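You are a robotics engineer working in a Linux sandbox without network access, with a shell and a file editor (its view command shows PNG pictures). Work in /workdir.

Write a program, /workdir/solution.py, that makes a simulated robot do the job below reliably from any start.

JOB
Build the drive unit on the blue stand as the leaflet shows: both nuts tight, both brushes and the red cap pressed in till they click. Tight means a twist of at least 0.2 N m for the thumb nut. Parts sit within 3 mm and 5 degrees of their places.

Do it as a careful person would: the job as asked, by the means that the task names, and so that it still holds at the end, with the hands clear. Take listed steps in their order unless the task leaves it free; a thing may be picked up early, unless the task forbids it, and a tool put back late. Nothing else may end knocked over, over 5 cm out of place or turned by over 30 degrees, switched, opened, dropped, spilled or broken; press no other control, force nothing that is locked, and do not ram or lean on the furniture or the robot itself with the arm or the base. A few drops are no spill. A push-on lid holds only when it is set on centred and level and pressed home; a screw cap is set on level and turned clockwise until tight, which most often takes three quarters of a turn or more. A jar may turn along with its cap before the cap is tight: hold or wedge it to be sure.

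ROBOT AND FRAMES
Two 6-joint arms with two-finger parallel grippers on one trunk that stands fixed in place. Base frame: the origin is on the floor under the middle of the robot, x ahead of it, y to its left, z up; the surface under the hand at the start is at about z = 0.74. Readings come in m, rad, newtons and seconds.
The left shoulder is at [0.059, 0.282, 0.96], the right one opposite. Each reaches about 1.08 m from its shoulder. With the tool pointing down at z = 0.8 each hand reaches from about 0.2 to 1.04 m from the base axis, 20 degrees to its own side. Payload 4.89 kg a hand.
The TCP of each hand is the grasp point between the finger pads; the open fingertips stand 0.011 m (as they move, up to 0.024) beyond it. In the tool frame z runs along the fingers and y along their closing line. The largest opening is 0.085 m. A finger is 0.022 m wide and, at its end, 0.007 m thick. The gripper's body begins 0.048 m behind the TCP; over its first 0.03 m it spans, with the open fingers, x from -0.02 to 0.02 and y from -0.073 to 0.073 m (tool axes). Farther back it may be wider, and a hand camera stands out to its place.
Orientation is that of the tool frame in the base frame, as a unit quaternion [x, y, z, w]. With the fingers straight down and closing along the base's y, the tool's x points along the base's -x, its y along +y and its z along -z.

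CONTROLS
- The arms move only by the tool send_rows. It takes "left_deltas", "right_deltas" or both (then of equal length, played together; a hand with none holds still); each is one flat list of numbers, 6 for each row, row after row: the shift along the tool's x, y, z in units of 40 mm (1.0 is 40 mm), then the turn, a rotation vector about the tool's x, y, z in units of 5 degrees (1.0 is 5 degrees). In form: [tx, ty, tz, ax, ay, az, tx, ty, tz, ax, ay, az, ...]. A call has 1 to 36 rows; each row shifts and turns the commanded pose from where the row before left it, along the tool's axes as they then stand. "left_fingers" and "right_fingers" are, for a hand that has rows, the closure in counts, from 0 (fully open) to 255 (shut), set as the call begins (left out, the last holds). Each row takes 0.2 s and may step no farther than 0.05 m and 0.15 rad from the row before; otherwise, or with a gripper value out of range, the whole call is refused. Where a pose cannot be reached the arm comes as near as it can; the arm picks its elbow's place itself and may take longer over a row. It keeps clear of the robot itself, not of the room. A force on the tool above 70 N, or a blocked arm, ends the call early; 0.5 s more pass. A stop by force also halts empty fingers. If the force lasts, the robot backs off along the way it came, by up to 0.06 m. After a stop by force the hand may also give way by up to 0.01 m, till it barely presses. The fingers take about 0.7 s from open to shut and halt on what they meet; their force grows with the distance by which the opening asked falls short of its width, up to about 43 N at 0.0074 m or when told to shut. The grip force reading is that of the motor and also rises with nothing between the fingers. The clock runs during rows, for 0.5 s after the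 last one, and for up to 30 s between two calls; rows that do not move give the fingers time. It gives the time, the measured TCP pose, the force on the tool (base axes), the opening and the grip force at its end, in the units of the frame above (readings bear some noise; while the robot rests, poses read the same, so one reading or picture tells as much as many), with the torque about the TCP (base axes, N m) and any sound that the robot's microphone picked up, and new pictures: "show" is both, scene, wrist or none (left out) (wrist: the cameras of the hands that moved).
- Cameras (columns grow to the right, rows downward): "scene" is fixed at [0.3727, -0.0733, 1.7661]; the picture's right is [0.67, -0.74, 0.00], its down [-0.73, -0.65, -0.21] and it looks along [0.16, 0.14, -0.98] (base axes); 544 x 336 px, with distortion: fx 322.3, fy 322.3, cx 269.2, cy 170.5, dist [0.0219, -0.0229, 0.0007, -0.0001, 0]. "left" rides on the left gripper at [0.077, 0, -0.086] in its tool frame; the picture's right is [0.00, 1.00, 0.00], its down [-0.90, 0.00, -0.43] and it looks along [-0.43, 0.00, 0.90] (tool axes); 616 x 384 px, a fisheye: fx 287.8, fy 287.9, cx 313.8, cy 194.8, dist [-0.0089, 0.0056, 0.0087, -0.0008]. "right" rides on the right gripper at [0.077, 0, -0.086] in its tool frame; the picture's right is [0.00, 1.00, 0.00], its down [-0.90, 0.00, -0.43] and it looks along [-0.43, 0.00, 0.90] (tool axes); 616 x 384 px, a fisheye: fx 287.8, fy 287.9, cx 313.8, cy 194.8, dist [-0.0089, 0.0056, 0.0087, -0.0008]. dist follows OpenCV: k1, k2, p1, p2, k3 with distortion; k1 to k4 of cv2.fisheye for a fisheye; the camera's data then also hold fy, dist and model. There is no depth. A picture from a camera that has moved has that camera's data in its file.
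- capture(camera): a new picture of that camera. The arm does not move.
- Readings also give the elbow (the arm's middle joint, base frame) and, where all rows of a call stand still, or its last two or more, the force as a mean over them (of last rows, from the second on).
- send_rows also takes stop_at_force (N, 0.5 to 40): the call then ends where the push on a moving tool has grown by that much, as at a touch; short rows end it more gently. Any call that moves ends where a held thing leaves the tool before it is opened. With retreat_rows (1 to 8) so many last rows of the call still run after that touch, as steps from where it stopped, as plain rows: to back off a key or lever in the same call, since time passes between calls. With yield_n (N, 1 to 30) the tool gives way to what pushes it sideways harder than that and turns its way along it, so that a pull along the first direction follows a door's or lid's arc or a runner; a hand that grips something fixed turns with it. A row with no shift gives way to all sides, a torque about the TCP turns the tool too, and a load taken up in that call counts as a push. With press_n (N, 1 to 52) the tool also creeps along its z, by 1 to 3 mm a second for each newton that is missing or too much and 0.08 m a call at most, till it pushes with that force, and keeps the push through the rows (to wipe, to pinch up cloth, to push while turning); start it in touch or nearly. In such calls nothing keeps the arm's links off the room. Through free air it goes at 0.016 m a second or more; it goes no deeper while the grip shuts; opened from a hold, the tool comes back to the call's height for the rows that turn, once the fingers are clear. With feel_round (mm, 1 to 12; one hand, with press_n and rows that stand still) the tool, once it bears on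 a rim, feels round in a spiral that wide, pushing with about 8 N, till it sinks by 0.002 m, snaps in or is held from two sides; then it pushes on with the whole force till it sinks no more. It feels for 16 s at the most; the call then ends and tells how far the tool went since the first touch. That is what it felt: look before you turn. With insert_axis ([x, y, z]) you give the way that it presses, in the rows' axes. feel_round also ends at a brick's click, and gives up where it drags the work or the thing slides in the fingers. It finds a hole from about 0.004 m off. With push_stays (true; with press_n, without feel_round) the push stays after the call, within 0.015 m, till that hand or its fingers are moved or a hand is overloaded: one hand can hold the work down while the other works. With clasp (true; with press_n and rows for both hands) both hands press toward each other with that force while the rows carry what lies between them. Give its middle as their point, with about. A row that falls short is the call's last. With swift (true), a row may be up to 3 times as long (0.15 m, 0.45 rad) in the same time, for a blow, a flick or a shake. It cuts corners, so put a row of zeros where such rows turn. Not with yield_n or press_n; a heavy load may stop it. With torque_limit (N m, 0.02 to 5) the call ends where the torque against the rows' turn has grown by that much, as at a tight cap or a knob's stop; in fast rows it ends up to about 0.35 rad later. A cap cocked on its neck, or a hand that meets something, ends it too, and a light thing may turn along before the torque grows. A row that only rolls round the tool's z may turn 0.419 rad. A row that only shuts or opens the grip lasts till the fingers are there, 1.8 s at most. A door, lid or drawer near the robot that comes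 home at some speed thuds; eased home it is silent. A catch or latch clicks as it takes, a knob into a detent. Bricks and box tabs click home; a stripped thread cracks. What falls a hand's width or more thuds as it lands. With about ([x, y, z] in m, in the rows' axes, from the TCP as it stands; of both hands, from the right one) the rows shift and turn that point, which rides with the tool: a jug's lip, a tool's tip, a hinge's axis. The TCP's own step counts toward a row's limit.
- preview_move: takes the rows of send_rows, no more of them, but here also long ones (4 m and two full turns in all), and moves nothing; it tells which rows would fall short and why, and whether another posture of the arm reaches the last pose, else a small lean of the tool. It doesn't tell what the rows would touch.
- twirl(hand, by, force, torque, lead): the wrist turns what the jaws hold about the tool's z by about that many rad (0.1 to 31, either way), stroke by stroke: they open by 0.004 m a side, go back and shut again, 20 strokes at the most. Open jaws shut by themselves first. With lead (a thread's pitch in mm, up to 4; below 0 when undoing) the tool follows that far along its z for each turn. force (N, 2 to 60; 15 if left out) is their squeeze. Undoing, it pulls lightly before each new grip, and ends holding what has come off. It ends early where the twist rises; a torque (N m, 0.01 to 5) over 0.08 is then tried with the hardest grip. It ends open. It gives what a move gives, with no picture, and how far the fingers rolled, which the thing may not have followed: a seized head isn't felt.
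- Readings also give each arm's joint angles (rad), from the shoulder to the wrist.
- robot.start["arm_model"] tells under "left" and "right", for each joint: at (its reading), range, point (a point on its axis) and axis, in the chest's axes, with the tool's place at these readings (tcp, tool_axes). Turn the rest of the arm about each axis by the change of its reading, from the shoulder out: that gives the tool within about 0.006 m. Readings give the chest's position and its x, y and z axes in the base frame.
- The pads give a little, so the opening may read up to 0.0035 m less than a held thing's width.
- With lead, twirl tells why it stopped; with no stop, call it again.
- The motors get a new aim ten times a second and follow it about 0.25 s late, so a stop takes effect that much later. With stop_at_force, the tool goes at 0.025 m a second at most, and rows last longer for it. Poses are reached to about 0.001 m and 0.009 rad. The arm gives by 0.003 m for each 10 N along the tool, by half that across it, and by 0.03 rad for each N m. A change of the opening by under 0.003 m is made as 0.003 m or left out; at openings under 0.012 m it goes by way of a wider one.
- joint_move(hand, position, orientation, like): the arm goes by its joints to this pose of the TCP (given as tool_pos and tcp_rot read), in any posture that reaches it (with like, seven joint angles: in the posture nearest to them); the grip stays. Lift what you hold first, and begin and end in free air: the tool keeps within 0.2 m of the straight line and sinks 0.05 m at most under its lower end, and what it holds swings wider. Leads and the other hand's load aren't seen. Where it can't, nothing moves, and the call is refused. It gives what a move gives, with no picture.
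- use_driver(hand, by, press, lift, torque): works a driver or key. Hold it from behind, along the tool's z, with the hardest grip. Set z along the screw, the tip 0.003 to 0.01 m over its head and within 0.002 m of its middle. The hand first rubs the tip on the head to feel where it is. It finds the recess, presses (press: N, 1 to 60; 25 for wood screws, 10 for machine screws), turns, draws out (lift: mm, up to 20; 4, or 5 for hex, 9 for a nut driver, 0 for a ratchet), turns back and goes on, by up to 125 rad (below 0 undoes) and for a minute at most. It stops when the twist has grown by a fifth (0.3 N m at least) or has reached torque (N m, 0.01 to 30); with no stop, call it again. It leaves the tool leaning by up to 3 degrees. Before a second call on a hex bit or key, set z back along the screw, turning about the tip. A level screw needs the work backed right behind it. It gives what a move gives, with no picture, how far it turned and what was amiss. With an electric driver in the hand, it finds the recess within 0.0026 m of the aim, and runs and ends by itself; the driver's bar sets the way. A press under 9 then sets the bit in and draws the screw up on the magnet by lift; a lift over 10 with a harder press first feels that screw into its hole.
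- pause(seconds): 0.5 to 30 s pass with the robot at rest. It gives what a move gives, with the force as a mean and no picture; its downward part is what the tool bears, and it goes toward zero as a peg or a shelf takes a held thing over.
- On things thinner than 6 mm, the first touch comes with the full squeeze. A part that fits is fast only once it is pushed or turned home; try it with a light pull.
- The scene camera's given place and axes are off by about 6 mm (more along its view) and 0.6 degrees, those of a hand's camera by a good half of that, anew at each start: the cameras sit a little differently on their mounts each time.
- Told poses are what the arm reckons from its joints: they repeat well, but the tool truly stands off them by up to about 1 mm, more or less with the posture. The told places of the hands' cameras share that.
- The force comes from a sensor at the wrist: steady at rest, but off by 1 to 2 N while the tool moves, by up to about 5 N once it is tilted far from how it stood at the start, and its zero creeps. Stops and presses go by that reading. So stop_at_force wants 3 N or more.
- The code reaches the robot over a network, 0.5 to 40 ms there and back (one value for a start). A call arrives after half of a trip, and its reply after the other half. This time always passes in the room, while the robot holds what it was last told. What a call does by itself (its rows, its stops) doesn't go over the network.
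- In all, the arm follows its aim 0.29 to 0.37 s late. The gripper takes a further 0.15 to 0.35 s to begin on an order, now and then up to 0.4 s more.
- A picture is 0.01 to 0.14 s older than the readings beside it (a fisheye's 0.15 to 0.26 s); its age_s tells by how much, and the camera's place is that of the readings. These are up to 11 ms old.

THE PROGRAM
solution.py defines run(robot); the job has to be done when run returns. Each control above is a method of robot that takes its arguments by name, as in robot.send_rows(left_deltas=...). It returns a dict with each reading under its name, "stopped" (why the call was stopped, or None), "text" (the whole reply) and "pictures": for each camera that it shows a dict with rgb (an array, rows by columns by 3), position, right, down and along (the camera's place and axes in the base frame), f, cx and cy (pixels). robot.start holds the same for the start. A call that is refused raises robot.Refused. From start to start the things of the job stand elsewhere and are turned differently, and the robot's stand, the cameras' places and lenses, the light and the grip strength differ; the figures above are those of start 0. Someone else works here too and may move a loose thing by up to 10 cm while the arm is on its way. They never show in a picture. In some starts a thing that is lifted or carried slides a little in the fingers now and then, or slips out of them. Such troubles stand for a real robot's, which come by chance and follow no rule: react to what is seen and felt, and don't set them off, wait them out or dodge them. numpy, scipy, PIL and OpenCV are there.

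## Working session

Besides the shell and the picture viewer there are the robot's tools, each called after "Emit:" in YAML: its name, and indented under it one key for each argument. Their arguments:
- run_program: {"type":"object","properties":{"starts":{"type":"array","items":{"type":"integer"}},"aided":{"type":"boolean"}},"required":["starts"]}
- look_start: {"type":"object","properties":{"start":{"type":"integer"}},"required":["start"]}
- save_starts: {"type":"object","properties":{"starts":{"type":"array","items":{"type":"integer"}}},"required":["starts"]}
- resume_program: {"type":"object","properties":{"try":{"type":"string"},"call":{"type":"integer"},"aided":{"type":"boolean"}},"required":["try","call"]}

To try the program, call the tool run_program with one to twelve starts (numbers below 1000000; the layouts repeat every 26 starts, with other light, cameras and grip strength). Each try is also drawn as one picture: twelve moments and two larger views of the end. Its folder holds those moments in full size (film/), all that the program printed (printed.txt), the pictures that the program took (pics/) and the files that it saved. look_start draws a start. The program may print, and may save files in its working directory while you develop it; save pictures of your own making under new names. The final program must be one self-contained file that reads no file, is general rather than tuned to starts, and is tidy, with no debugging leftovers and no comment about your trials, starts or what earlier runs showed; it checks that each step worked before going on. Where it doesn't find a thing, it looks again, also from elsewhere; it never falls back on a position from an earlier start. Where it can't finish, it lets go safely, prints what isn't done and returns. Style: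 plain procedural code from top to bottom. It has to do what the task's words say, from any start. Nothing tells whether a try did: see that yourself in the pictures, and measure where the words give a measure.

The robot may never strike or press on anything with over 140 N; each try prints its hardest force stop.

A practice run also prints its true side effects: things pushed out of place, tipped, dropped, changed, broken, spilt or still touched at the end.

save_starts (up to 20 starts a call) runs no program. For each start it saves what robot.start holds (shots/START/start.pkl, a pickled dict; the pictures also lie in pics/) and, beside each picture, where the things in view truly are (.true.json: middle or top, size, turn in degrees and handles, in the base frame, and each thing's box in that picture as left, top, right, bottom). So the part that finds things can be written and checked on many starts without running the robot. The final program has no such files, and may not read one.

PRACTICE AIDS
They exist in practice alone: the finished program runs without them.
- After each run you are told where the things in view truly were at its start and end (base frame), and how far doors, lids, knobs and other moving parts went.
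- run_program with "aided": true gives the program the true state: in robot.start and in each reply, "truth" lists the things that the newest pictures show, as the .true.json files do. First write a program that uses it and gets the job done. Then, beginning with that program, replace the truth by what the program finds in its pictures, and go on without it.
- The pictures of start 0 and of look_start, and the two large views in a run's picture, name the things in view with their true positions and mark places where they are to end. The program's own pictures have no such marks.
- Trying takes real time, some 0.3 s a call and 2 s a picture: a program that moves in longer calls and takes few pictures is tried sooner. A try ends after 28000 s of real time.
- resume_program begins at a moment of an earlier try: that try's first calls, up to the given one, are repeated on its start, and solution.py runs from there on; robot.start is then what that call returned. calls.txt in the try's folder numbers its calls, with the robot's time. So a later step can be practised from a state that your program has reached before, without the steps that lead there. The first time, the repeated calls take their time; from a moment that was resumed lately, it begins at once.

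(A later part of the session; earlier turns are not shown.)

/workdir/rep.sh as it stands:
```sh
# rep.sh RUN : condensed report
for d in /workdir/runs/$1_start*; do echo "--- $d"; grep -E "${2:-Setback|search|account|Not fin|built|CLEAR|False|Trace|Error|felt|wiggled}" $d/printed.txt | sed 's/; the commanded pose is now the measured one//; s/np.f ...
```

Emit:
run_program:
  starts: [117,122,125,128]

```text
start 117: the program ran to its end; ended at 1366 s after 661 calls; force stops 0; side effects: none; picture: runs/034_start117/film.png
truly, at the start (base frame, m): end shield middle [0.82, 0.127, 0.803], turned -16.0 degrees; field stack middle [0.716, 0.303, 0.763], turned -8.0 degrees; motor armature middle [0.669, 0.101, 0.764], turned -97.0 degrees; brush bracket middle [0.747, -0.047, 0.756], turned 72.0 degrees; ball bearing middle [0.613, -0.078, 0.759], turned -91.0 degrees; short sleeve middle [0.628, 0.414, 0.753], turned 79.0 degrees; long sleeve middle [0.81, 0.253, 0.757], turned -96.0 degrees; thick washer middle [0.553, 0.344, 0.758], turned -100.0 degrees; ball bearing middle [0.611, -0.132, 0.759], turned -91.0 degrees; short sleeve middle [0.738, 0.037, 0.753], turned -2.0 degrees; long sleeve middle [0.583, 0.32, 0.766], turned -110.0 degrees; thick washer middle [0.544, 0.291, 0.758], turned -100.0 degrees; shaft collar middle [0.845, -0.076, 0.747], turned 158.0 degrees; cooling fan middle [0.572, 0.003, 0.746], turned -73.0 degrees; belt pulley middle [0.579, 0.075, 0.749], turned 72.0 degrees; thumb nut middle [0.582, 0.138, 0.747], turned -157.0 degrees
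truly, at the end (base frame, m): end shield middle [0.665, 0.05, 0.843], turned 90.0 degrees; field stack middle [0.665, 0.05, 0.83], turned -90.0 degrees; motor armature middle [0.665, 0.05, 0.85], turned 68.0 degrees; brush bracket middle [0.665, 0.049, 0.878], turned -90.0 degrees; ball bearing middle [0.666, 0.05, 0.892], turned -101.0 degrees; short sleeve middle [0.705, 0.05, 0.801], turned 81.0 degrees; long sleeve middle [0.626, 0.049, 0.862], turned -90.0 degrees; thick washer middle [0.704, 0.049, 0.889], turned -99.0 degrees; ball bearing middle [0.665, 0.05, 0.792], turned -96.0 degrees; short sleeve middle [0.626, 0.049, 0.801], turned -157.0 degrees; long sleeve middle [0.704, 0.05, 0.862], turned -110.0 degrees; thick washer middle [0.627, 0.05, 0.889], turned -103.0 degrees; shaft collar middle [0.666, 0.05, 0.904], turned 158.0 degrees; cooling fan middle [0.666, 0.05, 0.918], turned -59.0 degrees; belt pulley middle [0.666, 0.05, 0.933], turned 73.0 degrees; thumb nut middle [0.626, 0.05, 0.898], turned 166.0 degrees
.9  6.2] Tz-0.15 o0.0 ['heard: snap']
   press -6.20 [16.59 17.41] -0.48 [0.82 0.33] F[-0.3 14.9  7.3] Tz-0.18 o0.0 
   PLAN collar right 0 17.80 [1.21 0.   2.71] True
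   closely [-0.13 -0.18 -0.  ] 0.83 0.78 #98
   grasp  F[-0.5 -0.6 -0.4] Tz0.04 o18.0 
   inhand [ 0.   -0.08  0.  ] [-0. -0. -0.] -1 0.56 0.56 #99
   pin rod's end [-0.02 -0.03] 0.75 #100
   pin shaft's end [ 0.08 -0.22] 0.72 #101
   before [ 0.48  0.55 58.6 ]
   advanced [0.48 0.45 0.4 ] 0.00 F[-0.4  0.1  0.4] Tz0.03 o18.0 ['stopped in row 16  FORCE']
   pin rod's end [ 0.21 -0.61] 0.74 #102
   pin rod's end [-0.27 -0.18] 0.73 #103
   pin shaft's end [-0.27 -0.19] 0.78 #104
== state 595: collar  2974s cpu185 clock1238
   PLAN fan left 0 56 [1.18 0.52 1.69] True
   closely [-0.27  0.35 -0.  ] 0.84 0.81 #105
   grasp  F[1.4 0.3 0.2] Tz0.03 o55.4 
   inhand [0.05 0.35 0.  ] [-0.03 -1.32  0.11] -10 0.74 0.72 #106
   pin rod's end [-0.69  0.02] 0.77 #107
   before [-0.28  0.28 43.7 ]
   advanced [ 0.02  0.08 -0.4 ] 0.00 F[ 0.8 -0.6  1.8] Tz0.03 o55.4 ['stopped in row 14  FORCE']
   pin rod's end [-1.02  0.7 ] 0.72 #108
   pin shaft's end [-1.11  0.6 ] 0.85 #109
== state 614: fan  3045s cpu186 clock1279
   PLAN pulley left -15 40 [1.79 0.53 2.82] True
   closely [-0.87  0.28 -0.  ] 0.78 0.70 #110
   grasp  F[ 1.4 -0.5  1.4] Tz0.03 o40.0 
   inhand [ 0.06  0.28 -0.02] [-0.   -0.01  0.  ] -1 0.51 0.51 #111
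   pin rod's end [-0.47  0.49] 0.79 #112
   before [-1.26  1.01 31.31]
   advanced [-0.16  0.71  0.81] 0 F[1.3 0.7 1.2] Tz-0.02 o40.0 ['stopped in row 12  FORCE']
   pin rod's end [-0.71  0.64] 0.73 #113
   pin shaft's end [-0.46  0.41] 0.58 #114
== state 632: pulley  3107s cpu190 clock1308
   PLAN cap left 75 17 [2.24 2.16 8.83] True
   closely [-0.68 -0.04 -0.  ] 0.84 0.85 #115
   grasp  F[ 2.   0.6 -0.3] Tz0.12 o16.9 
   inhand [0.   0.2  0.01] [0. 0. 0.] -1 0.84 0.84 #116
   pin shaft's end [-0.03 -0.05] 0.79 #117
   before [-0.36  0.01 12.02]
   advanced [-0.66  0.04  1.08] 0.00 F[ 3.9 -2.9  6. ] Tz-0.43 o16.9 ['stopped in row 8 ( FORCE']
== state 650: cap  3191s cpu196 clock1343
   press -0.04 [-0.16  0.15  1.36] F[1.2 0.4 4.5] Tz0.03 o0.0 
   press -1.54 [0.14 0.05 1.26] F[0.9 0.1 6.9] Tz0.03 o0.0 
   press -3.04 [0.44 0.05 1.16] F[1.1 0.7 8.8] Tz0.02 o0.0 
   press -4.54 [-0.16 -0.15  0.26] F[ 1.2  0.6 10.3] Tz0.03 o0.0 ['heard: snap']
   press -6.04 [0.34 0.35 0.16] F[ 0.5  0.5 11.8] Tz0.05 o0.0 
   press -7.54 [ 0.14 -0.15  0.16] F[ 0.2  1.2 16.5] Tz0.01 o0.0 
The drive unit is built.

start 122: the program ran to its end; ended at 1248 s after 649 calls; force stops 0; side effects: none; picture: runs/034_start122/film.png
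truly, at the start (base frame, m): end shield middle [0.644, 0.018, 0.803], turned 102.0 degrees; field stack middle [0.701, 0.148, 0.763], turned -105.0 degrees; motor armature middle [0.671, -0.067, 0.76], turned 148.0 degrees; brush bracket middle [0.662, -0.216, 0.767], turned -92.0 degrees; ball bearing middle [0.535, -0.221, 0.759], turned -91.0 degrees; short sleeve middle [0.744, -0.086, 0.746], turned 60.0 degrees; long sleeve middle [0.665, -0.154, 0.757], turned -49.0 degrees; thick washer middle [0.457, 0.125, 0.758], turned -109.0 degrees; ball bearing middle [0.534, -0.275, 0.759], turned -91.0 degrees; short sleeve middle [0.721, -0.184, 0.747], turned -97.0 degrees; long sleeve middle [0.617, 0.099, 0.757], turned 12.0 degrees; thick washer middle [0.439, 0.074, 0.758], turned -109.0 degrees; shaft collar middle [0.394, -0.187, 0.747], turned 109.0 degrees; cooling fan middle [0.399, -0.291, 0.746], turned -84.0 degrees; belt pulley middle [0.391, -0.37, 0.749], turned 56.0 degrees; thumb nut middle [0.43, -0.119, 0.747], turned 160.0 degrees
truly, at the end (base frame, m): end shield middle [0.565, -0.1, 0.843], turned 90.0 degrees; field stack middle [0.565, -0.099, 0.83], turned -90.0 degrees; motor armature middle [0.565, -0.1, 0.85], turned 168.0 degrees; brush bracket middle [0.565, -0.1, 0.878], turned -90.0 degrees; ball bearing middle [0.565, -0.1, 0.792], turned -94.0 degrees; short sleeve middle [0.604, -0.1, 0.801], turned 38.0 degrees; long sleeve middle [0.604, -0.099, 0.862], turned -58.0 degrees; thick washer middle [0.526, -0.1, 0.889], turned -108.0 degrees; ball bearing middle [0.565, -0.1, 0.892], turned -90.0 degrees; short sleeve middle [0.526, -0.1, 0.801], turned -95.0 degrees; long sleeve middle [0.526, -0.1, 0.862], turned 12.0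 degrees; thick washer middle [0.604, -0.099, 0.889], turned -108.0 degrees; shaft collar middle [0.565, -0.099, 0.904], turned 110.0 degrees; cooling fan middle [0.565, -0.099, 0.918], turned -89.0 degrees; belt pulley middle [0.565, -0.099, 0.933], turned 57.0 degrees; thumb nut middle [0.604, -0.099, 0.898], turned 133.0 degrees
80 [1.21 0.   2.71] True
   closely [-0.39  0.59  0.  ] 0.87 0.77 #89
   grasp  F[-0.1  0.9  1. ] Tz0.00 o18.0 
   inhand [-0.03  0.16 -0.18] [0.05 0.6  0.08] -12 0.63 0.63 #90
   pin rod's end [-0.36  0.35] 0.78 #91
   pin shaft's end [-0.31  0.5 ] 0.74 #92
   before [-0.8   1.56 58.07]
   advanced [-0.5   0.66  0.47] 0.00 F[-0.4  1.1  1.5] Tz0.01 o18.0 ['stopped in row 16  FORCE']
   pin rod's end [0.01 1.36] 0.75 #93
   pin rod's end [-0.53  0.64] 0.77 #94
   pin shaft's end [-0.34  0.71] 0.75 #95
== state 584: collar  2486s cpu157 clock1147
   PLAN fan right 0 56 [1.18 0.01 1.19] True
   closely [-0.43  0.61 -0.  ] 0.83 0.77 #96
   grasp  F[-0.4  0.5  1.2] Tz0.00 o55.5 
   inhand [ 0.06  0.48 -0.  ] [ 0.   -0.    0.02] -1 0.75 0.75 #97
   pin rod's end [-0.42 -0.14] 0.73 #98
   before [-0.36  0.98 43.3 ]
   advanced [0.08 0.98 0.7 ] 0.00 F[-0.7  0.9  2. ] Tz0.00 o55.5 ['stopped in row 13  FORCE']
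   pin rod's end [-0.13  1.7 ] 0.72 #99
   pin rod's end [-0.86  0.71] 0.74 #100
   pin shaft's end [-0.59  0.89] 0.81 #101
== state 602: fan  2538s cpu158 clock1176
   PLAN pulley right 0 40 [1.29 0.   1.29] True
   closely [-0.21  0.69 -0.  ] 0.75 0.71 #102
   grasp  F[-0.2  1.2  1.1] Tz0.01 o39.2 
   inhand [0.07 0.36 0.44] [ 0.05 -0.71 -0.22] -12 0.53 0.51 #103
   pin rod's end [-0.59  0.24] 0.76 #104
   before [-1.    1.13 30.65]
   advanced [-0.    0.83  0.25] 0.00 F[-0.4  0.8  2. ] Tz0.00 o39.2 ['stopped in row 12  FORCE']
   pin rod's end [-0.59  0.26] 0.72 #105
   pin shaft's end [-0.36  0.51] 0.68 #106
== state 620: pulley  2594s cpu160 clock1204
   PLAN cap right 0 17 [1.18 0.02 2.71] True
   closely [-0.46  0.49  0.  ] 0.90 0.86 #107
   grasp  F[-0.4  0.7  1.2] Tz0.00 o16.8 
   inhand [ 0.01  0.44 -0.36] [ 0.22 -0.64  0.15] -11 0.83 0.82 #108
   pin rod's end [-0.56 -0.51] 0.72 #109
   pin shaft's end [-0.41  0.46] 0.60 #110
   before [-0.48  1.28 12.16]
   advanced [0.02 1.38 1.56] 0.00 F[-0.8  0.7  2.1] Tz-0.01 o16.8 ['stopped in row 8 ( FORCE']
   pin rod's end [-0.76  0.36] 0.73 #111
== state 638: cap  2646s cpu162 clock1231
   press -0.33 [0.07 0.92 1.07] F[-1.1  0.6  5.3] Tz0.02 o0.0 
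   press -1.83 [0.27 1.02 0.97] F[-0.8  0.7  7.7] Tz0.01 o0.0 
   press -3.33 [0.47 1.12 0.77] F[-0.9  0.4  9.8] Tz0.01 o0.0 
   press -4.83 [ 0.77  0.92 -0.53] F[-1.   0.8 11.6] Tz0.00 o0.0 ['heard: snap']
   press -6.33 [ 0.47  1.22 -0.53] F[-0.9  0.1 14. ] Tz0.01 o0.0 
   press -7.83 [ 0.87  0.92 -0.53] F[-1.3  0.6 18.3] Tz0.00 o0.0 
The drive unit is built.

start 125: the program ran to its end; ended at 1206 s after 614 calls; force stops 0; side effects: mb bearing1 on the floor; picture: runs/034_start125/film.png
truly, at the start (base frame, m): end shield middle [0.775, 0.186, 0.803], turned -15.0 degrees; field stack middle [0.753, 0.34, 0.763], turned -169.0 degrees; motor armature middle [0.564, -0.052, 0.761], turned 32.0 degrees; brush bracket middle [0.849, 0.034, 0.756], turned -138.0 degrees; ball bearing middle [0.708, -0.06, 0.759], turned -97.0 degrees; short sleeve middle [0.526, 0.145, 0.753], turned 129.0 degrees; long sleeve middle [0.706, 0.251, 0.746], turned -86.0 degrees; thick washer middle [0.6, 0.339, 0.758], turned -88.0 degrees; ball bearing middle [0.702, -0.114, 0.759], turned -97.0 degrees; short sleeve middle [0.762, 0.429, 0.753], turned 132.0 degrees; long sleeve middle [0.526, 0.295, 0.757], turned 9.0 degrees; thick washer middle [0.602, 0.285, 0.758], turned -88.0 degrees; shaft collar middle [0.545, -0.228, 0.747], turned -147.0 degrees; cooling fan middle [0.586, -0.086, 0.746], turned -101.0 degrees; belt pulley middle [0.585, 0.039, 0.749], turned -14.0 degrees; thumb nut middle [0.714, 0.092, 0.753], turned 127.0 degrees
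truly, at the end (base frame, m): end shield middle [0.715, 0.05, 0.843], turned -91.0 degrees; field stack middle [0.715, 0.051, 0.83], turned -91.0 degrees; motor armature middle [0.715, 0.05, 0.85], turned 100.0 degrees; brush bracket middle [0.686, 0.377, 0.756], turned -48.0 degrees; ball bearing middle [0.715, 0.05, 0.792], turned -83.0 degrees; short sleeve middle [0.676, 0.051, 0.801], turned 128.0 degrees; long sleeve middle [0.754, 0.05, 0.862], turned -92.0 degrees; thick washer middle [0.596, 0.012, 0.741], turned 161.0 degrees; ball bearing middle [0.472, 0.224, 0.004], turned 23.0 degrees; short sleeve middle [0.754, 0.05, 0.801], turned -179.0 degrees; long sleeve middle [0.676, 0.051, 0.862], turned -12.0 degrees; shaft collar middle [0.545, -0.228, 0.747], turned -147.0 degrees; cooling fan middle [0.586, -0.086, 0.746], turned -102.0 degrees; belt pulley middle [0.585, 0.039, 0.749], turned -14.0 degrees; thumb nut middle [0.754, 0.05, 0.898], turned 86.0 degrees; thumb nut middle [0.676, 0.051, 0.898], turned -101.0 degrees
[ 1.7  0.5 -1.2] Tz-0.14 o0.0 
   press -0.20 [0.1 0.2] 0.90 [-0.29  0.12] F[ 1.2  0.5 -1.4] Tz-0.10 o0.0 
   press -1.40 [0.3 0.8] -1.20 [-0.39  0.02] F[ 1.6  0.7 -1.3] Tz-0.13 o0.0 
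   press -2.60 [0.  0.4] -3.20 [-0.19  0.12] F[ 1.5  0.4 -0.6] Tz-0.12 o0.0 
   press -3.80 [0.2 0.2] -6.60 [0.11 0.12] F[ 1.4  0.6 -1. ] Tz-0.09 o0.0 
   press -5.00 [0.2 0.1] -8.60 [-0.19  0.12] F[ 1.6  0.6 -0.9] Tz-0.12 o0.0 
   press -6.20 [0.4 0.3] -10.70 [-0.29  0.32] F[ 1.9  0.8 -0.8] Tz-0.17 o0.0 
   press -7.40 [0.1 0.3] -13.50 [-0.29  0.02] F[ 1.6  0.5 -1.2] Tz-0.13 o0.0 
   press -8.60 [-0.   1.3] -16.10 [-0.19  0.12] F[ 1.4  0.4 -1. ] Tz-0.11 o0.0 
   press -9.80 [0.4 0.8] -18.50 [-0.39  0.12] F[ 1.6  0.8 -0.9] Tz-0.13 o0.0 
   press -11.00 [0.2 0.9] -20.40 [-0.09  0.12] F[ 1.6  0.6 -1.1] Tz-0.14 o0.0 
   press -12.20 [0.2  0.89] -22.60 [-0.19  0.02] F[ 1.6  0.6 -0.7] Tz-0.14 o0.0 
   press -13.40 [0.5 1.1] -24.80 [-0.09  0.02] F[ 1.5  0.9 -1.4] Tz-0.12 o0.0 
Setback: the brushes did not click home
   press 5.80 [ 0.1 -0.1] 13.20 [ 0.01 -0.18] F[ 1.4  0.7 -1. ] Tz-0.12 o0.0 
   press 4.60 [0.1 0.4] 10.69 [-0.09 -0.08] F[ 1.5  0.7 -1. ] Tz-0.12 o0.0 
   press 3.40 [0.  0.3] 8.30 [ 0.01 -0.18] F[ 1.5  0.6 -0.8] Tz-0.13 o0.0 
   press 2.20 [0.1 0.6] 5.90 [ 0.11 -0.08] F[ 1.5  0.7 -0.9] Tz-0.12 o0.0 
   press 1.00 [0.4 0.4] 3.10 [-0.19  0.22] F[ 1.7  1.  -1.1] Tz-0.16 o0.0 
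   press -0.20 [ 0.4 -0.2] 0.30 [-0.09 -0.18] F[ 2.  1. -1.] Tz-0.17 o0.0 
   press -1.40 [ 0.4 -0.2] -1.90 [-0.19 -0.08] F[ 1.5  1.  -1. ] Tz-0.15 o0.0 
   press -2.60 [-0.1  0.5] -4.10 [-0.09 -0.08] F[ 1.8  0.5 -0.9] Tz-0.17 o0.0 
   press -3.80 [-0.2  0.7] -6.40 [-0.39  0.02] F[ 1.4  0.4 -0.9] Tz-0.12 o0.0 
   press -5.00 [0.  0.3] -8.50 [-0.19  0.12] F[ 1.8  0.6 -0.7] Tz-0.16 o0.0 
   press -6.20 [-0.2 -0.5] -10.80 [-0.09 -0.18] F[ 1.6  0.4 -0.8] Tz-0.13 o0.0 
   press -7.40 [ 0.3 -0.5] -13.20 [-0.19 -0.28] F[ 1.7  0.9 -1. ] Tz-0.13 o0.0 
   press -8.60 [ 0.1 -0.2] -15.20 [-0.19 -0.18] F[ 1.3  0.7 -1.1] Tz-0.09 o0.0 
   press -9.80 [ 0.1 -0.1] -17.80 [0.01 0.12] F[ 1.5  0.7 -1.1] Tz-0.13 o0.0 
   press -11.00 [ 0.1 -0.2] -20.10 [-0.09 -0.18] F[ 1.7  0.7 -1. ] Tz-0.16 o0.0 
   press -12.20 [ 0.2 -0.2] -23.10 [-0.09 -0.08] F[ 1.5  0.8 -0.7] Tz-0.15 o0.0 
   press -13.40 [0.  0.2] -25.10 [-0.09 -0.18] F[ 1.7  0.6 -0.9] Tz-0.15 o0.0 
Setback: the brushes did not click home
Not finished: could not press the brushes in. The steps with these parts are not done: brush, brush, collar, fan, pulley, cap.

start 128: the program ran to its end; ended at 1205 s after 616 calls; force stops 0; side effects: none; picture: runs/034_start128/film.png
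truly, at the start (base frame, m): end shield middle [0.748, 0.01, 0.803], turned -159.0 degrees; field stack middle [0.85, 0.22, 0.763], turned -67.0 degrees; motor armature middle [0.727, -0.307, 0.76], turned 102.0 degrees; brush bracket middle [0.782, -0.125, 0.756], turned 36.0 degrees; ball bearing middle [0.644, -0.244, 0.759], turned -89.0 degrees; short sleeve middle [0.563, 0.014, 0.746], turned -29.0 degrees; long sleeve middle [0.468, -0.104, 0.757], turned -1.0 degrees; thick washer middle [0.565, 0.215, 0.758], turned -80.0 degrees; ball bearing middle [0.645, -0.298, 0.759], turned -89.0 degrees; short sleeve middle [0.51, -0.013, 0.753], turned 48.0 degrees; long sleeve middle [0.632, -0.023, 0.746], turned 5.0 degrees; thick washer middle [0.575, 0.162, 0.758], turned -80.0 degrees; shaft collar middle [0.595, -0.108, 0.747], turned 78.0 degrees; cooling fan middle [0.514, -0.163, 0.746], turned 80.0 degrees; belt pulley middle [0.515, -0.37, 0.749], turned -94.0 degrees; thumb nut middle [0.496, 0.172, 0.747], turned 70.0 degrees
truly, at the end (base frame, m): end shield middle [0.665, -0.1, 0.843], turned 90.0 degrees; field stack middle [0.665, -0.099, 0.83], turned -90.0 degrees; motor armature middle [0.665, -0.1, 0.85], turned -34.0 degrees; brush bracket middle [0.665, -0.1, 0.878], turned -90.0 degrees; ball bearing middle [0.665, -0.099, 0.892], turned -78.0 degrees; short sleeve middle [0.705, -0.1, 0.801], turned 165.0 degrees; long sleeve middle [0.626, -0.1, 0.862], turned 9.0 degrees; thick washer middle [0.704, -0.1, 0.889], turned -79.0 degrees; ball bearing middle [0.665, -0.1, 0.792], turned 123.0 degrees; short sleeve middle [0.626, -0.1, 0.801], turned 48.0 degrees; long sleeve middle [0.704, -0.1, 0.862], turned -35.0 degrees;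 thick washer middle [0.626, -0.1, 0.889], turned -79.0 degrees; shaft collar middle [0.665, -0.099, 0.904], turned 79.0 degrees; cooling fan middle [0.665, -0.1, 0.918], turned 90.0 degrees; belt pulley middle [0.665, -0.099, 0.933], turned -94.0 degrees; thumb nut middle [0.704, -0.1, 0.898], turned 64.0 degrees
 ['heard: snap, snap']
   press -6.20 [17.11 17.39] -0.79 [0.42 0.82] F[-1.9 17.3  1. ] Tz-0.18 o0.0 
   PLAN collar right -30 17.80 [2.72 1.02 6.26] True
   closely [0.2  0.04 0.  ] 0.87 0.79 #85
   grasp  F[-0.6 -0.2  0.2] Tz0.01 o17.6 
   inhand [-0.34 -0.05 -0.59] [-0.07 -1.15 -0.05] -11 0.81 0.63 #86
   pin rod's end [0.04 0.28] 0.81 #87
   before [ 0.54  0.31 58.25]
   advanced [0.26 0.41 1.  ] 0.03 F[-0.8 -0.9  3.6] Tz0.05 o17.6 
   pin rod's end [-0.13  0.35] 0.79 #88
   stuck? 0.54 3.65 0.66 0.04 #89
== state 551: collar  2368s cpu161 clock1099
   PLAN fan right 0 56 [1.18 0.02 1.2 ] True
   closely [-0.  -0.1 -0. ] 0.85 0.77 #90
   grasp  F[-0.7 -0.1  2.8] Tz0.00 o55.7 
   inhand [ 0.02 -0.18  0.02] [-0.16 -1.58 -0.16] -11 0.74 0.72 #91
   pin rod's end [-0.16 -0.15] 0.74 #92
   before [ 0.29  0.94 43.21]
   advanced [-0.11  0.04  0.61] 0.00 F[-1.1  0.1  1.1] Tz0.01 o55.7 ['stopped in row 13  FORCE']
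   pin rod's end [0.11 0.56] 0.77 #93
   pin rod's end [-0.09  0.12] 0.73 #94
   pin shaft's end [0.05 0.51] 0.79 #95
== state 569: fan  2421s cpu163 clock1129
   PLAN pulley right 0 40 [1.29 0.   1.29] True
   closely [ 0.13  0.03 -0.  ] 0.76 0.75 #96
   grasp  F[-0.3 -0.9  0.3] Tz-0.01 o40.0 
   inhand [ 0.11 -0.21 -0.  ] [-0.   -0.01  0.  ] -1 0.63 0.63 #97
   pin rod's end [-0.1  -0.62] 0.73 #98
   before [-0.58  0.69 31.4 ]
   advanced [-0.38  0.49  0.7 ] 0.00 F[ 0.3 -0.8  0.3] Tz-0.01 o40.0 ['stopped in row 12  FORCE']
   pin rod's end [-0.44  0.4 ] 0.75 #99
   pin shaft's end [-0.44  0.27] 0.51 #100
== state 587: pulley  2475s cpu166 clock1159
   PLAN cap right 0 17 [1.38 0.   2.88] True
   closely [0.12 0.05 0.  ] 0.90 0.86 #101
   grasp  F[-0.2 -0.2 -0.1] Tz-0.01 o16.8 
   inhand [-0.04 -0.13  0.  ] [-0. -0.  0.] -1 0.87 0.87 #102
   pin rod's end [-0.2   0.38] 0.76 #103
   pin shaft's end [-0.25  0.17] 0.65 #104
   before [-0.74  0.14 11.8 ]
   advanced [0.06 0.44 1.5 ] 0.00 F[-0.5 -0.5  0.4] Tz-0.01 o16.8 ['stopped in row 8 ( FORCE']
   pin rod's end [-0.34  0.57] 0.76 #105
== state 605: cap  2525s cpu168 clock1186
   press -0.25 [0.35 0.05 1.06] F[-0.5 -0.6  3.8] Tz-0.01 o0.0 
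   press -1.75 [0.55 0.25 0.96] F[-0.4 -0.7  5.9] Tz-0.01 o0.0 
   press -3.25 [0.35 0.25 0.86] F[-0.2 -0.6  8.1] Tz-0.01 o0.0 
   press -4.75 [ 0.25  0.25 -0.04] F[-0.6 -0.5 10.2] Tz-0.01 o0.0 ['heard: snap']
   press -6.25 [ 0.65  0.35 -0.04] F[-1.2 -0.8 12.1] Tz0.00 o0.0 
   press -7.75 [ 0.25  0.35 -0.14] F[-1.  -0.7 15.9] Tz-0.01 o0.0 
The drive unit is built.
```

```bash
cd /workdir; awk '/state .*: long sleeve/{n++} n>=2' runs/034_start125/printed.txt | grep -v "press \|pin " | cut -c1-210 | head -90
```

```text
== state 239: long sleeve  954s cpu102 clock508
   PLAN bracket left -30 56.50 [2.43 1.12 4.59] True
   closely [0.22 0.05 0.  ] 0.77 0.67 #38
   grasp  F[ 1.5  0.5 -0.4] Tz-0.11 o57.8 
   inhand [-0.28 -0.17 -0.54] [-0.24 -0.56 -0.21] -18 0.53 0.48 #39
   before [-0.07  0.98 74.73]
   advanced [0.08 0.19 0.74] 0.00 F[ 1.8 -0.2  0.6] Tz-0.03 o57.8 ['stopped in row 20  FORCE']
== state 257: bracket  1024s cpu109 clock546
   PLAN bearing right 0 30 [1.6  0.   3.45] True
   closely [0.14 0.36 0.  ] 0.78 0.73 #43
   grasp  F[0.1 0.3 0.7] Tz-0.04 o29.7 
   inhand [-0.06  0.58  0.  ] [ 0.   -0.   -0.01] -1 0.59 0.59 #44
   before [-1.38  0.49 67.29]
   advanced [-0.48  0.03  4.39] 5.50 F[0.4 0.7 1. ] Tz-0.03 o29.7 
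   stuck? 0.22 7.08 0.43 -0.07 #49
== state 276: bearing  1106s cpu116 clock589
   PLAN washer left 0 18 [1.  0.5 2.2] True
   closely [-0.29  0.29 -0.  ] 0.90 0.80 #50
   grasp  F[-0.4 -0.3  0.4] Tz0.04 o18.2 
   inhand [-0.03  0.27 -0.33] [ 0.01  0.79 -0.08] -12 0.77 0.75 #51
   before [-0.63 -0.09 20.62]
   advanced [-0.23 -0.45  3.43] 3.49 F[0.  0.5 2.7] Tz0.01 o18.2 
   stuck? 0.43 5.70 0.50 0.05 #58
== state 295: washer  1177s cpu118 clock624
   PLAN washer left 0 18 [1.  0.5 2.2] True
   closely [-0.21  0.07 -0.  ] 0.89 0.78 #59
   grasp  F[-0.5  0.3  0.5] Tz0.00 o18.2 
   inhand [-0.06  0.24 -0.  ] [ 0.  0. -0.] -1 0.42 0.42 #60
   before [ 0.03  0.21 20.79]
   advanced [0.08 0.01 2.99] 2.97 F[-0.8  0.3  3. ] Tz0.02 o18.2 
   stuck? 0.23 4.50 0.39 -0.01 #63
== state 313: washer  1255s cpu120 clock653
   PLAN nut left -30 25 [1.53 1.67 4.43] True
   closely [-0.13 -0.32 -0.  ] 0.87 0.76 #64
   grasp  F[1.8 0.4 1.4] Tz-0.05 o24.8 
   inhand [0.05 0.13 0.15] [0.   2.14 0.04] -12 0.74 0.70 #65
   before [-0.45 -0.8  11.42]
   advanced [-0.05 -0.8   8.42] 0.00 F[-0.2  0.3 -0.8] Tz0.07 o24.8 ['stopped in row 4 ( FORCE']
   inhand [ 0.42  0.18 -0.28] [0.02 1.18 0.03] -1 0.75 0.75 #67
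   advanced [ 0.56 -0.05 -0.07] 0.00 F[0.1 0.2 0.5] Tz0.08 o24.8 ['stopped in row 8 ( FORCE']
== state 336: nut  1350s cpu124 clock692
   stroke 1 -47.82 F[ 4.1 -0.9  2.1] Tz0.02 o24.8 ['heard: thud, thud']
   stroke 11 -48.08 F[1.  0.3 2.9] Tz0.02 o24.4 
   stroke 21 -48.08 F[0.1 0.6 3.2] Tz0.01 o24.8 
   stroke 22 -47.97 F[-1.3  2.1  0.7] Tz0.00 o24.8 
   stroke 23 -47.71 F[-0.6  0.2  0.5] Tz0.11 o24.8 
   stroke 24 -47.82 F[-0.2  0.3  0.5] Tz0.13 o24.8 
   stroke 25 -47.67 F[-0.4  0.1  0.3] Tz0.13 o24.8 
   stroke 26 26.83 F[-1.4  2.7  0.3] Tz-0.11 o24.8 ['stopped in row 4 (left hand): the torque grew by the amount asked; the commanded pose is now the measured one']
   stroke 27 -45.31 F[-0.5  0.1  0.3] Tz0.20 o24.8 
   stroke 28 -45.31 F[-0.5 -0.1  0.4] Tz0.19 o24.8 
   pressturn -37.22 [ 1.58 -4.93 -5.36] F[-1.2  0.5  4. ] Tz-0.02 o14.9 ['stopped in row 11 (left hand): the torque grew by the amount asked; the commanded pose is now the measured one']
   pressturn 25.52 [ 0.38 -1.03 -4.56] F[0.2 0.6 3.6] Tz-0.02 o12.5 ['stopped in row 9 (left hand): the torque grew by the amount asked; the commanded pose is now the measured one']
   PLAN nut left 0 25 [1. 0. 1.] True
   closely [-0.77  0.16 -0.  ] 0.92 0.85 #68
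   grasp  F[-0.5  0.4  0.6] Tz0.03 o24.4 
   inhand [-0.    0.31 -0.37] [ 0.08 -0.42  0.3 ] -12 0.79 0.78 #69
   before [ 0.76  0.58 11.57]
   advanced [0.26 0.38 8.47] 0.00 F[-1.7  0.1  0.1] Tz-0.01 o24.4 ['stopped in row 5 ( FORCE']
   inhand [-0.1   0.11  0.  ] [ 0.   -0.21  0.12] -9 0.79 0.73 #71
   advanced [-0.37  0.43  0.3 ] 0.00 F[-0.8  0.6  0.5] Tz0.01 o24.4 ['stopped in row 8 ( FORCE']
== state 426: nut  1762s cpu126 clock873
   stroke 1 -47.34 F[0.1 0.3 0.4] Tz0.04 o24.4 
   stroke 11 -47.49 F[-0.6  0.2  0.3] Tz0.03 o24.8 
   stroke 21 -47.59 F[-0.5  0.3  2.7] Tz0.03 o24.8 
   stroke 22 -47.34 F[-0.8  0.5  0.4] Tz0.01 o24.4 
   stroke 23 -47.23 F[-0.7 -0.2  0.5] Tz0.21 o24.8 
   stroke 24 -21.01 F[-1.8 -1.6  0.2] Tz-0.11 o24.8 ['stopped in row 5 (left hand): the torque grew by the amount asked; the commanded pose is now the measured one']
   stroke 25 -46.62 F[-3.1 -1.7  0.3] Tz0.20 o24.8 
   stroke 26 -46.87 F[ 0.1 -2.   0.5] Tz0.16 o24.4 
   stroke 27 16.52 F[-0.8 -2.4  0.2] Tz-0.13 o24.8 ['stopped in row 4 (left hand): the torque grew by the amount asked; the commanded pose is now the measured one']
   stroke 28 -46.87 F[-0.6 -2.4 -0.1] Tz0.17 o24.4 
   pressturn 35.00 [ 1.58 -0.77 -4.35] F[-0.6  0.9  3.5] Tz0.01 o12.9 ['stopped in row 8 (left hand): the torque grew by the amount asked; the commanded pose is now the measured one']
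   pressturn 27.96 [-0.02 -2.07 -4.45] F[-1.1 -0.4  2.9] Tz0.02 o13.5 ['stopped in row 9 (left hand): the torque grew by the amount asked; the commanded pose is now the measured one']
   PLAN brush right 90 13.70 [1.88 0.13 2.66] True
   closely [-0.84  0.37 -0.  ] 0.79 0.70 #72
   grasp  F[0.2 1.6 0.2] Tz-0.01 o13.9 
   inhand [-0.02  0.28 -0.29] [ 0.04 -0.18 -0.58] -12 0.66 0.65 #73
   before [ -0.86 -19.92   0.38]
   advanced [-0.06 -2.12 -0.32] 0.00 F[0.5 0.8 0.2] Tz-0.02 o13.9 
== state 516: brush  2161s cpu131 clock1054
   PLAN brush right -90 13.70 [2.17 0.13 2.95] True
   closely [-0.16 -0.26  0.  ] 0.76 0.71 #74
   grasp  F[0.7 1.2 0.9] Tz-0.04 o13.9 
   inhand [-0.02  0.74  0.  ] [ 0.   -0.    0.16] -1 0.70 0.70 #75
   before [-0.27 19.55  0.07]
   advanced [-0.37  2.25  0.67] 0.00 F[0.6 1.6 0.7] Tz-0.03 o13.9 
== state 534: brush  2217s cpu136 clock1085
Setback: the brushes did not click home
Setback: the brushes did not click home
```

```bash
cd /workdir && sh rep.sh 034 'OUT OF|AIM TURNED|Setback|built|Not fin|pressturn|felt|account|search|neighbour|CLEAR' 200; cat harness.py; cat vv.py
```

```text
--- /workdir/runs/034_start117
   CLEAR armature
   felt [-0.3  -1.39 -2.15] F[0.7 1.1 7.9] Tz0.03 o5.8 ['the left tool went since the first touch: [-0.0007, -0.0012, -0.0018]']
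   neighbour armature 0.29 0.00 [0. 0. 0.]
   neighbour armature 0.29 0.00 [3.85 1.1  0.  ]
   felt [-2.04 -0.73  0.29] F[3.7 2.1 1. ] Tz0.02 o13.0 ['the left tool went since the first touch: [-0.0021, -0.0002, 0.0002]', 'stopped in row 3 (left hand): it sank and bears again, or is held from
   pressturn 25.80 [ 0.74 -2.05 -4.46] F[ 0.3 -0.5  6. ] Tz0.06 o12.2 ['stopped in row 8 (left hand): the torque grew by the amount asked']
   pressturn 25.44 [ 1.04 -1.75 -4.36] F[2.8 0.1 4.1] Tz0.02 o12.2 ['stopped in row 9 (left hand): the torque grew by the amount asked']
   pressturn 30.89 [ 1.04 -1.85 -4.46] F[0.7 0.  6. ] Tz0.01 o13.0 ['stopped in row 9 (left hand): the torque grew by the amount asked']
   pressturn 33.50 [ 1.04 -1.15 -4.56] F[-0.2  0.4  7. ] Tz0.06 o13.0 ['stopped in row 8 (left hand): the torque grew by the amount asked']
The drive unit is built.
--- /workdir/runs/034_start122
Setback: the left arm was stopped: stopped in row 6 (left hand): the held thing left the tool
   account [631.91  23.31 865.4 ] False False 0
   search field [(([656.,  39., 763.]), (0.71), 0)]
The drive unit is built.
--- /workdir/runs/034_start125
   pressturn -37.22 [ 1.58 -4.93 -5.36] F[-1.2  0.5  4. ] Tz-0.02 o14.9 ['stopped in row 11 (left hand): the torque grew by the amount asked']
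   pressturn 25.52 [ 0.38 -1.03 -4.56] F[0.2 0.6 3.6] Tz-0.02 o12.5 ['stopped in row 9 (left hand): the torque grew by the amount asked']
   pressturn 35.00 [ 1.58 -0.77 -4.35] F[-0.6  0.9  3.5] Tz0.01 o12.9 ['stopped in row 8 (left hand): the torque grew by the amount asked']
   pressturn 27.96 [-0.02 -2.07 -4.45] F[-1.1 -0.4  2.9] Tz0.02 o13.5 ['stopped in row 9 (left hand): the torque grew by the amount asked']
Setback: the brushes did not click home
Setback: the brushes did not click home
Setback: the brushes did not click home
Not finished: could not press the brushes in. The steps with these parts are not done: brush, brush, collar, fan, pulley, cap.
--- /workdir/runs/034_start128
   felt [-0.61 -0.49  0.71] F[-0.4  0.5  0.4] Tz-0.01 o12.8 ['the right tool went since the first touch: [-0.0009, -0.0006, -0.0597]', 'stopped in row 3 (right hand): it sank and bears again, or is he
The drive unit is built.
# ---- dev harness (not part of the final program)
import pickle, json, os, time
np.set_printoptions(precision=2,suppress=True,linewidth=200)
NAME={'end shield':'shield','field stack':'field','motor armature':'armature','brush bracket':'bracket','ball bearing':'bearing','thick washer':'washer','shaft collar':'collar','cooling fan':'fan','belt pulley':'pulley','thumb nut':'nut','carbon brush':'brush'}
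def kind_of(n): return NAME.get(n,'cap' if 'cap' in n else 'brush' if 'brush' in n else n)
def pack(v):
    d=dict(v.__dict__);d['image']=np.clip(d['image']+.5,0,255).astype(np.uint8);d['colours']=None;return d
class Spy:
    def __init__(s,robot,n=0): s.r=robot;s.start=robot.start;s.Refused=robot.Refused;s.n=n;s.truth=robot.start.get('truth')
    def __getattr__(s,name):
        def f(**k):
            s.n+=1;r=getattr(s.r,name)(**k)
            if r.get('truth'): s.truth=r['truth']
            return r
        return f
class _P(pickle.Pickler):
    def persistent_id(s,o): return 'R' if o is Record else None
class _U(pickle.Unpickler):
    def persistent_load(s,i): return Record
def save_state(cell,tag):
    r=cell.robot;cell.robot=None;cell.n=r.n
    with open(f'state_{r.n}.pkl','wb') as f: _P(f).dump(cell)
    cell.robot=r;print(f'== state {r.n}: {tag}',flush=True)
def load_state(robot,path):
    cell=_U(open(path,'rb')).load()
    for k,v in dict(snags=NO_POINTS,last_stop=np.zeros(3),mirages=[],surveys=1).items(): cell.__dict__.setdefault(k,v)
    if robot is not None: cell.robot=Spy(robot,cell.n)
    CELLS.append(cell)
    return cell
def true_of(cell,kind,near):
    T=[t for t in cell.robot.truth or [] if kind_of(t['name'])==kind]
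    if not T: return None
    t=min(T,key=lambda t:norm(np.array(t['centre'])*1000-near));return np.array(t['centre'])*1000,t['tilt'],t['yaw']
def show(cell):
    print('; '.join(f"{t.kind} {middle_of(t).round().astype(int)} t{angle_between(t.pose[:3,2],Z):.0f} s{getattr(t,'score',1):.2f}" for t in cell.things))
VV=[];CELLS=[]
def note(tag,*a,hand=None,keep=None):
    if a[:1] and isinstance(a[0],str) and a[0]=='stroke':
        if not tag: return
        tag,a=a[0],a[1:]
    s=' '.join(f'{x:.2f}' if isinstance(x,float) else str(x) for x in a)
    if hand is not None:
        r=CELLS[-1].reply;snd=[l[:150] for l in r['text'].split('\n') if not l.startswith(('left_','right_','chest','clock')) and 'joints allow' not in l]
        snd=[l[:18]+' FORCE' if 'as much as was asked' in l and 'force' in l else l for l in snd]
        s+=f" F{hand.force.round(1)} Tz{hand.torque[2]:.2f} o{hand.opening:.1f} {snd or ''}"
    if keep:
        s+=f' #{len(VV)}';VV.append(0)
        with open('VV.pkl','ab') as f: pickle.dump((keep[0],tag,pack(keep[1]),keep[2]),f)
    print('  ',tag,s,flush=True)
def offs(plan):
    d=(plan.hand.pose@plan.hand.grip)[:3,3]-plan.target[:3,3];return d
def checkpoint(cell,seat):
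    t=seat and seat.part and true_of(cell,seat.kind,middle_of(seat.part))
    take_readings(cell,cell.robot.pause(seconds=.5));save_state(cell,f"{seat and seat.kind} {t and (t[0]-middle_of(seat.part),t[1]) or ''} {time.time()-T0:.0f}s cpu{time.process_time():.0f} clock{cell.reply['clock']:.0f}")
T0=time.time()
def txt(r): return [l[:260] for l in r['text'].split('\n') if not l.startswith(('left_','right_','chest')) and 'joints allow' not in l]
def renew_steps(cell):
    old=cell.steps;offs_=[p.off for p in cell.pins];cell.steps=leaflet_steps(cell)
    for a,b in zip(sum(old,[]),sum(cell.steps,[])):
        b.part=a.part
        if cell.plan and cell.plan.seat is a: cell.plan.seat=b
START=int((os.getcwd().split('start')+['0'])[1] or 0) if 'start' in os.getcwd() else -1
def torque_log(cell,hand,place,yaw): pass
from dims import *
import sys
build_shapes();VV=load_vv(sys.argv[1]);sel=sys.argv[2:]
ims=[]
for n,(k,tag,v,p) in enumerate(VV):
    if sel and not any(s in (k,tag,str(n),k+':'+tag) for s in sel): continue
    im=draw(unpack(v),[(k,p)],size=400,margin=22);cv2.putText(im,f'{n} {k} {tag}',(3,14),0,.5,(0,255,255),1);ims.append(im)
grid(ims,'view/a.png',cols=min(4,len(ims)) if len(ims)!=6 else 3)
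```

```bash
cd /workdir && awk '/state .*: long sleeve/{n++} n>=2' runs/034_start125/printed.txt | cut -c1-210 | head -22; sed -n '238,264p' runs/034_start125/calls.txt | cut -c1-220; ls runs/034_start125/pics | awk -F_ '$1>=238 && $1<=270' | grep png; python3 vv.py runs/034_start125 38 39 40 41 42 44 49 51
```

```text
== state 239: long sleeve  954s cpu102 clock508
   PLAN bracket left -30 56.50 [2.43 1.12 4.59] True
   closely [0.22 0.05 0.  ] 0.77 0.67 #38
   grasp  F[ 1.5  0.5 -0.4] Tz-0.11 o57.8 
   inhand [-0.28 -0.17 -0.54] [-0.24 -0.56 -0.21] -18 0.53 0.48 #39
   pin rod's end [0.6  0.03] 0.71 #40
   pin rod's end [-0.06  0.28] 0.71 #41
   before [-0.07  0.98 74.73]
   advanced [0.08 0.19 0.74] 0.00 F[ 1.8 -0.2  0.6] Tz-0.03 o57.8 ['stopped in row 20  FORCE']
   pin rod's end [-0.28 -0.46] 0.73 #42
== state 257: bracket  1024s cpu109 clock546
   PLAN bearing right 0 30 [1.6  0.   3.45] True
   closely [0.14 0.36 0.  ] 0.78 0.73 #43
   grasp  F[0.1 0.3 0.7] Tz-0.04 o29.7 
   inhand [-0.06  0.58  0.  ] [ 0.   -0.   -0.01] -1 0.59 0.59 #44
   pin rod's end [-0.35  0.06] 0.65 #45
   before [-1.38  0.49 67.29]
   advanced [-0.48  0.03  4.39] 5.50 F[0.4 0.7 1. ] Tz-0.03 o29.7 
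   pin rod's end [-0.19  0.35] 0.61 #46
   pin rod's end [-0.47  0.26] 0.66 #47
   pin shaft's end [-0.68  0.83] 0.78 #48
   stuck? 0.22 7.08 0.43 -0.07 #49
238 507.3 s capture
239 508.4 s pause
240 515.4 s send_rows
241 515.5 s capture
242 517.6 s send_rows
243 517.7 s capture
244 522.3 s send_rows
245 522.4 s capture
246 524.0 s send_rows
247 525.9 s send_rows
248 527.8 s send_rows
249 529.5 s send_rows
250 534.3 s send_rows
251 534.3 s capture
252 537.4 s send_rows
253 542.0 s send_rows
254 543.3 s send_rows
255 545.2 s send_rows
256 545.2 s capture
257 546.3 s pause
258 553.7 s send_rows
259 559.1 s send_rows
260 559.1 s capture
261 561.7 s send_rows
262 561.7 s capture
263 567.3 s send_rows
264 567.3 s capture
240_left.png
242_left.png
244_left.png
251_left.png
256_left.png
259_left.png
261_left.png
263_left.png
270_left.png
```

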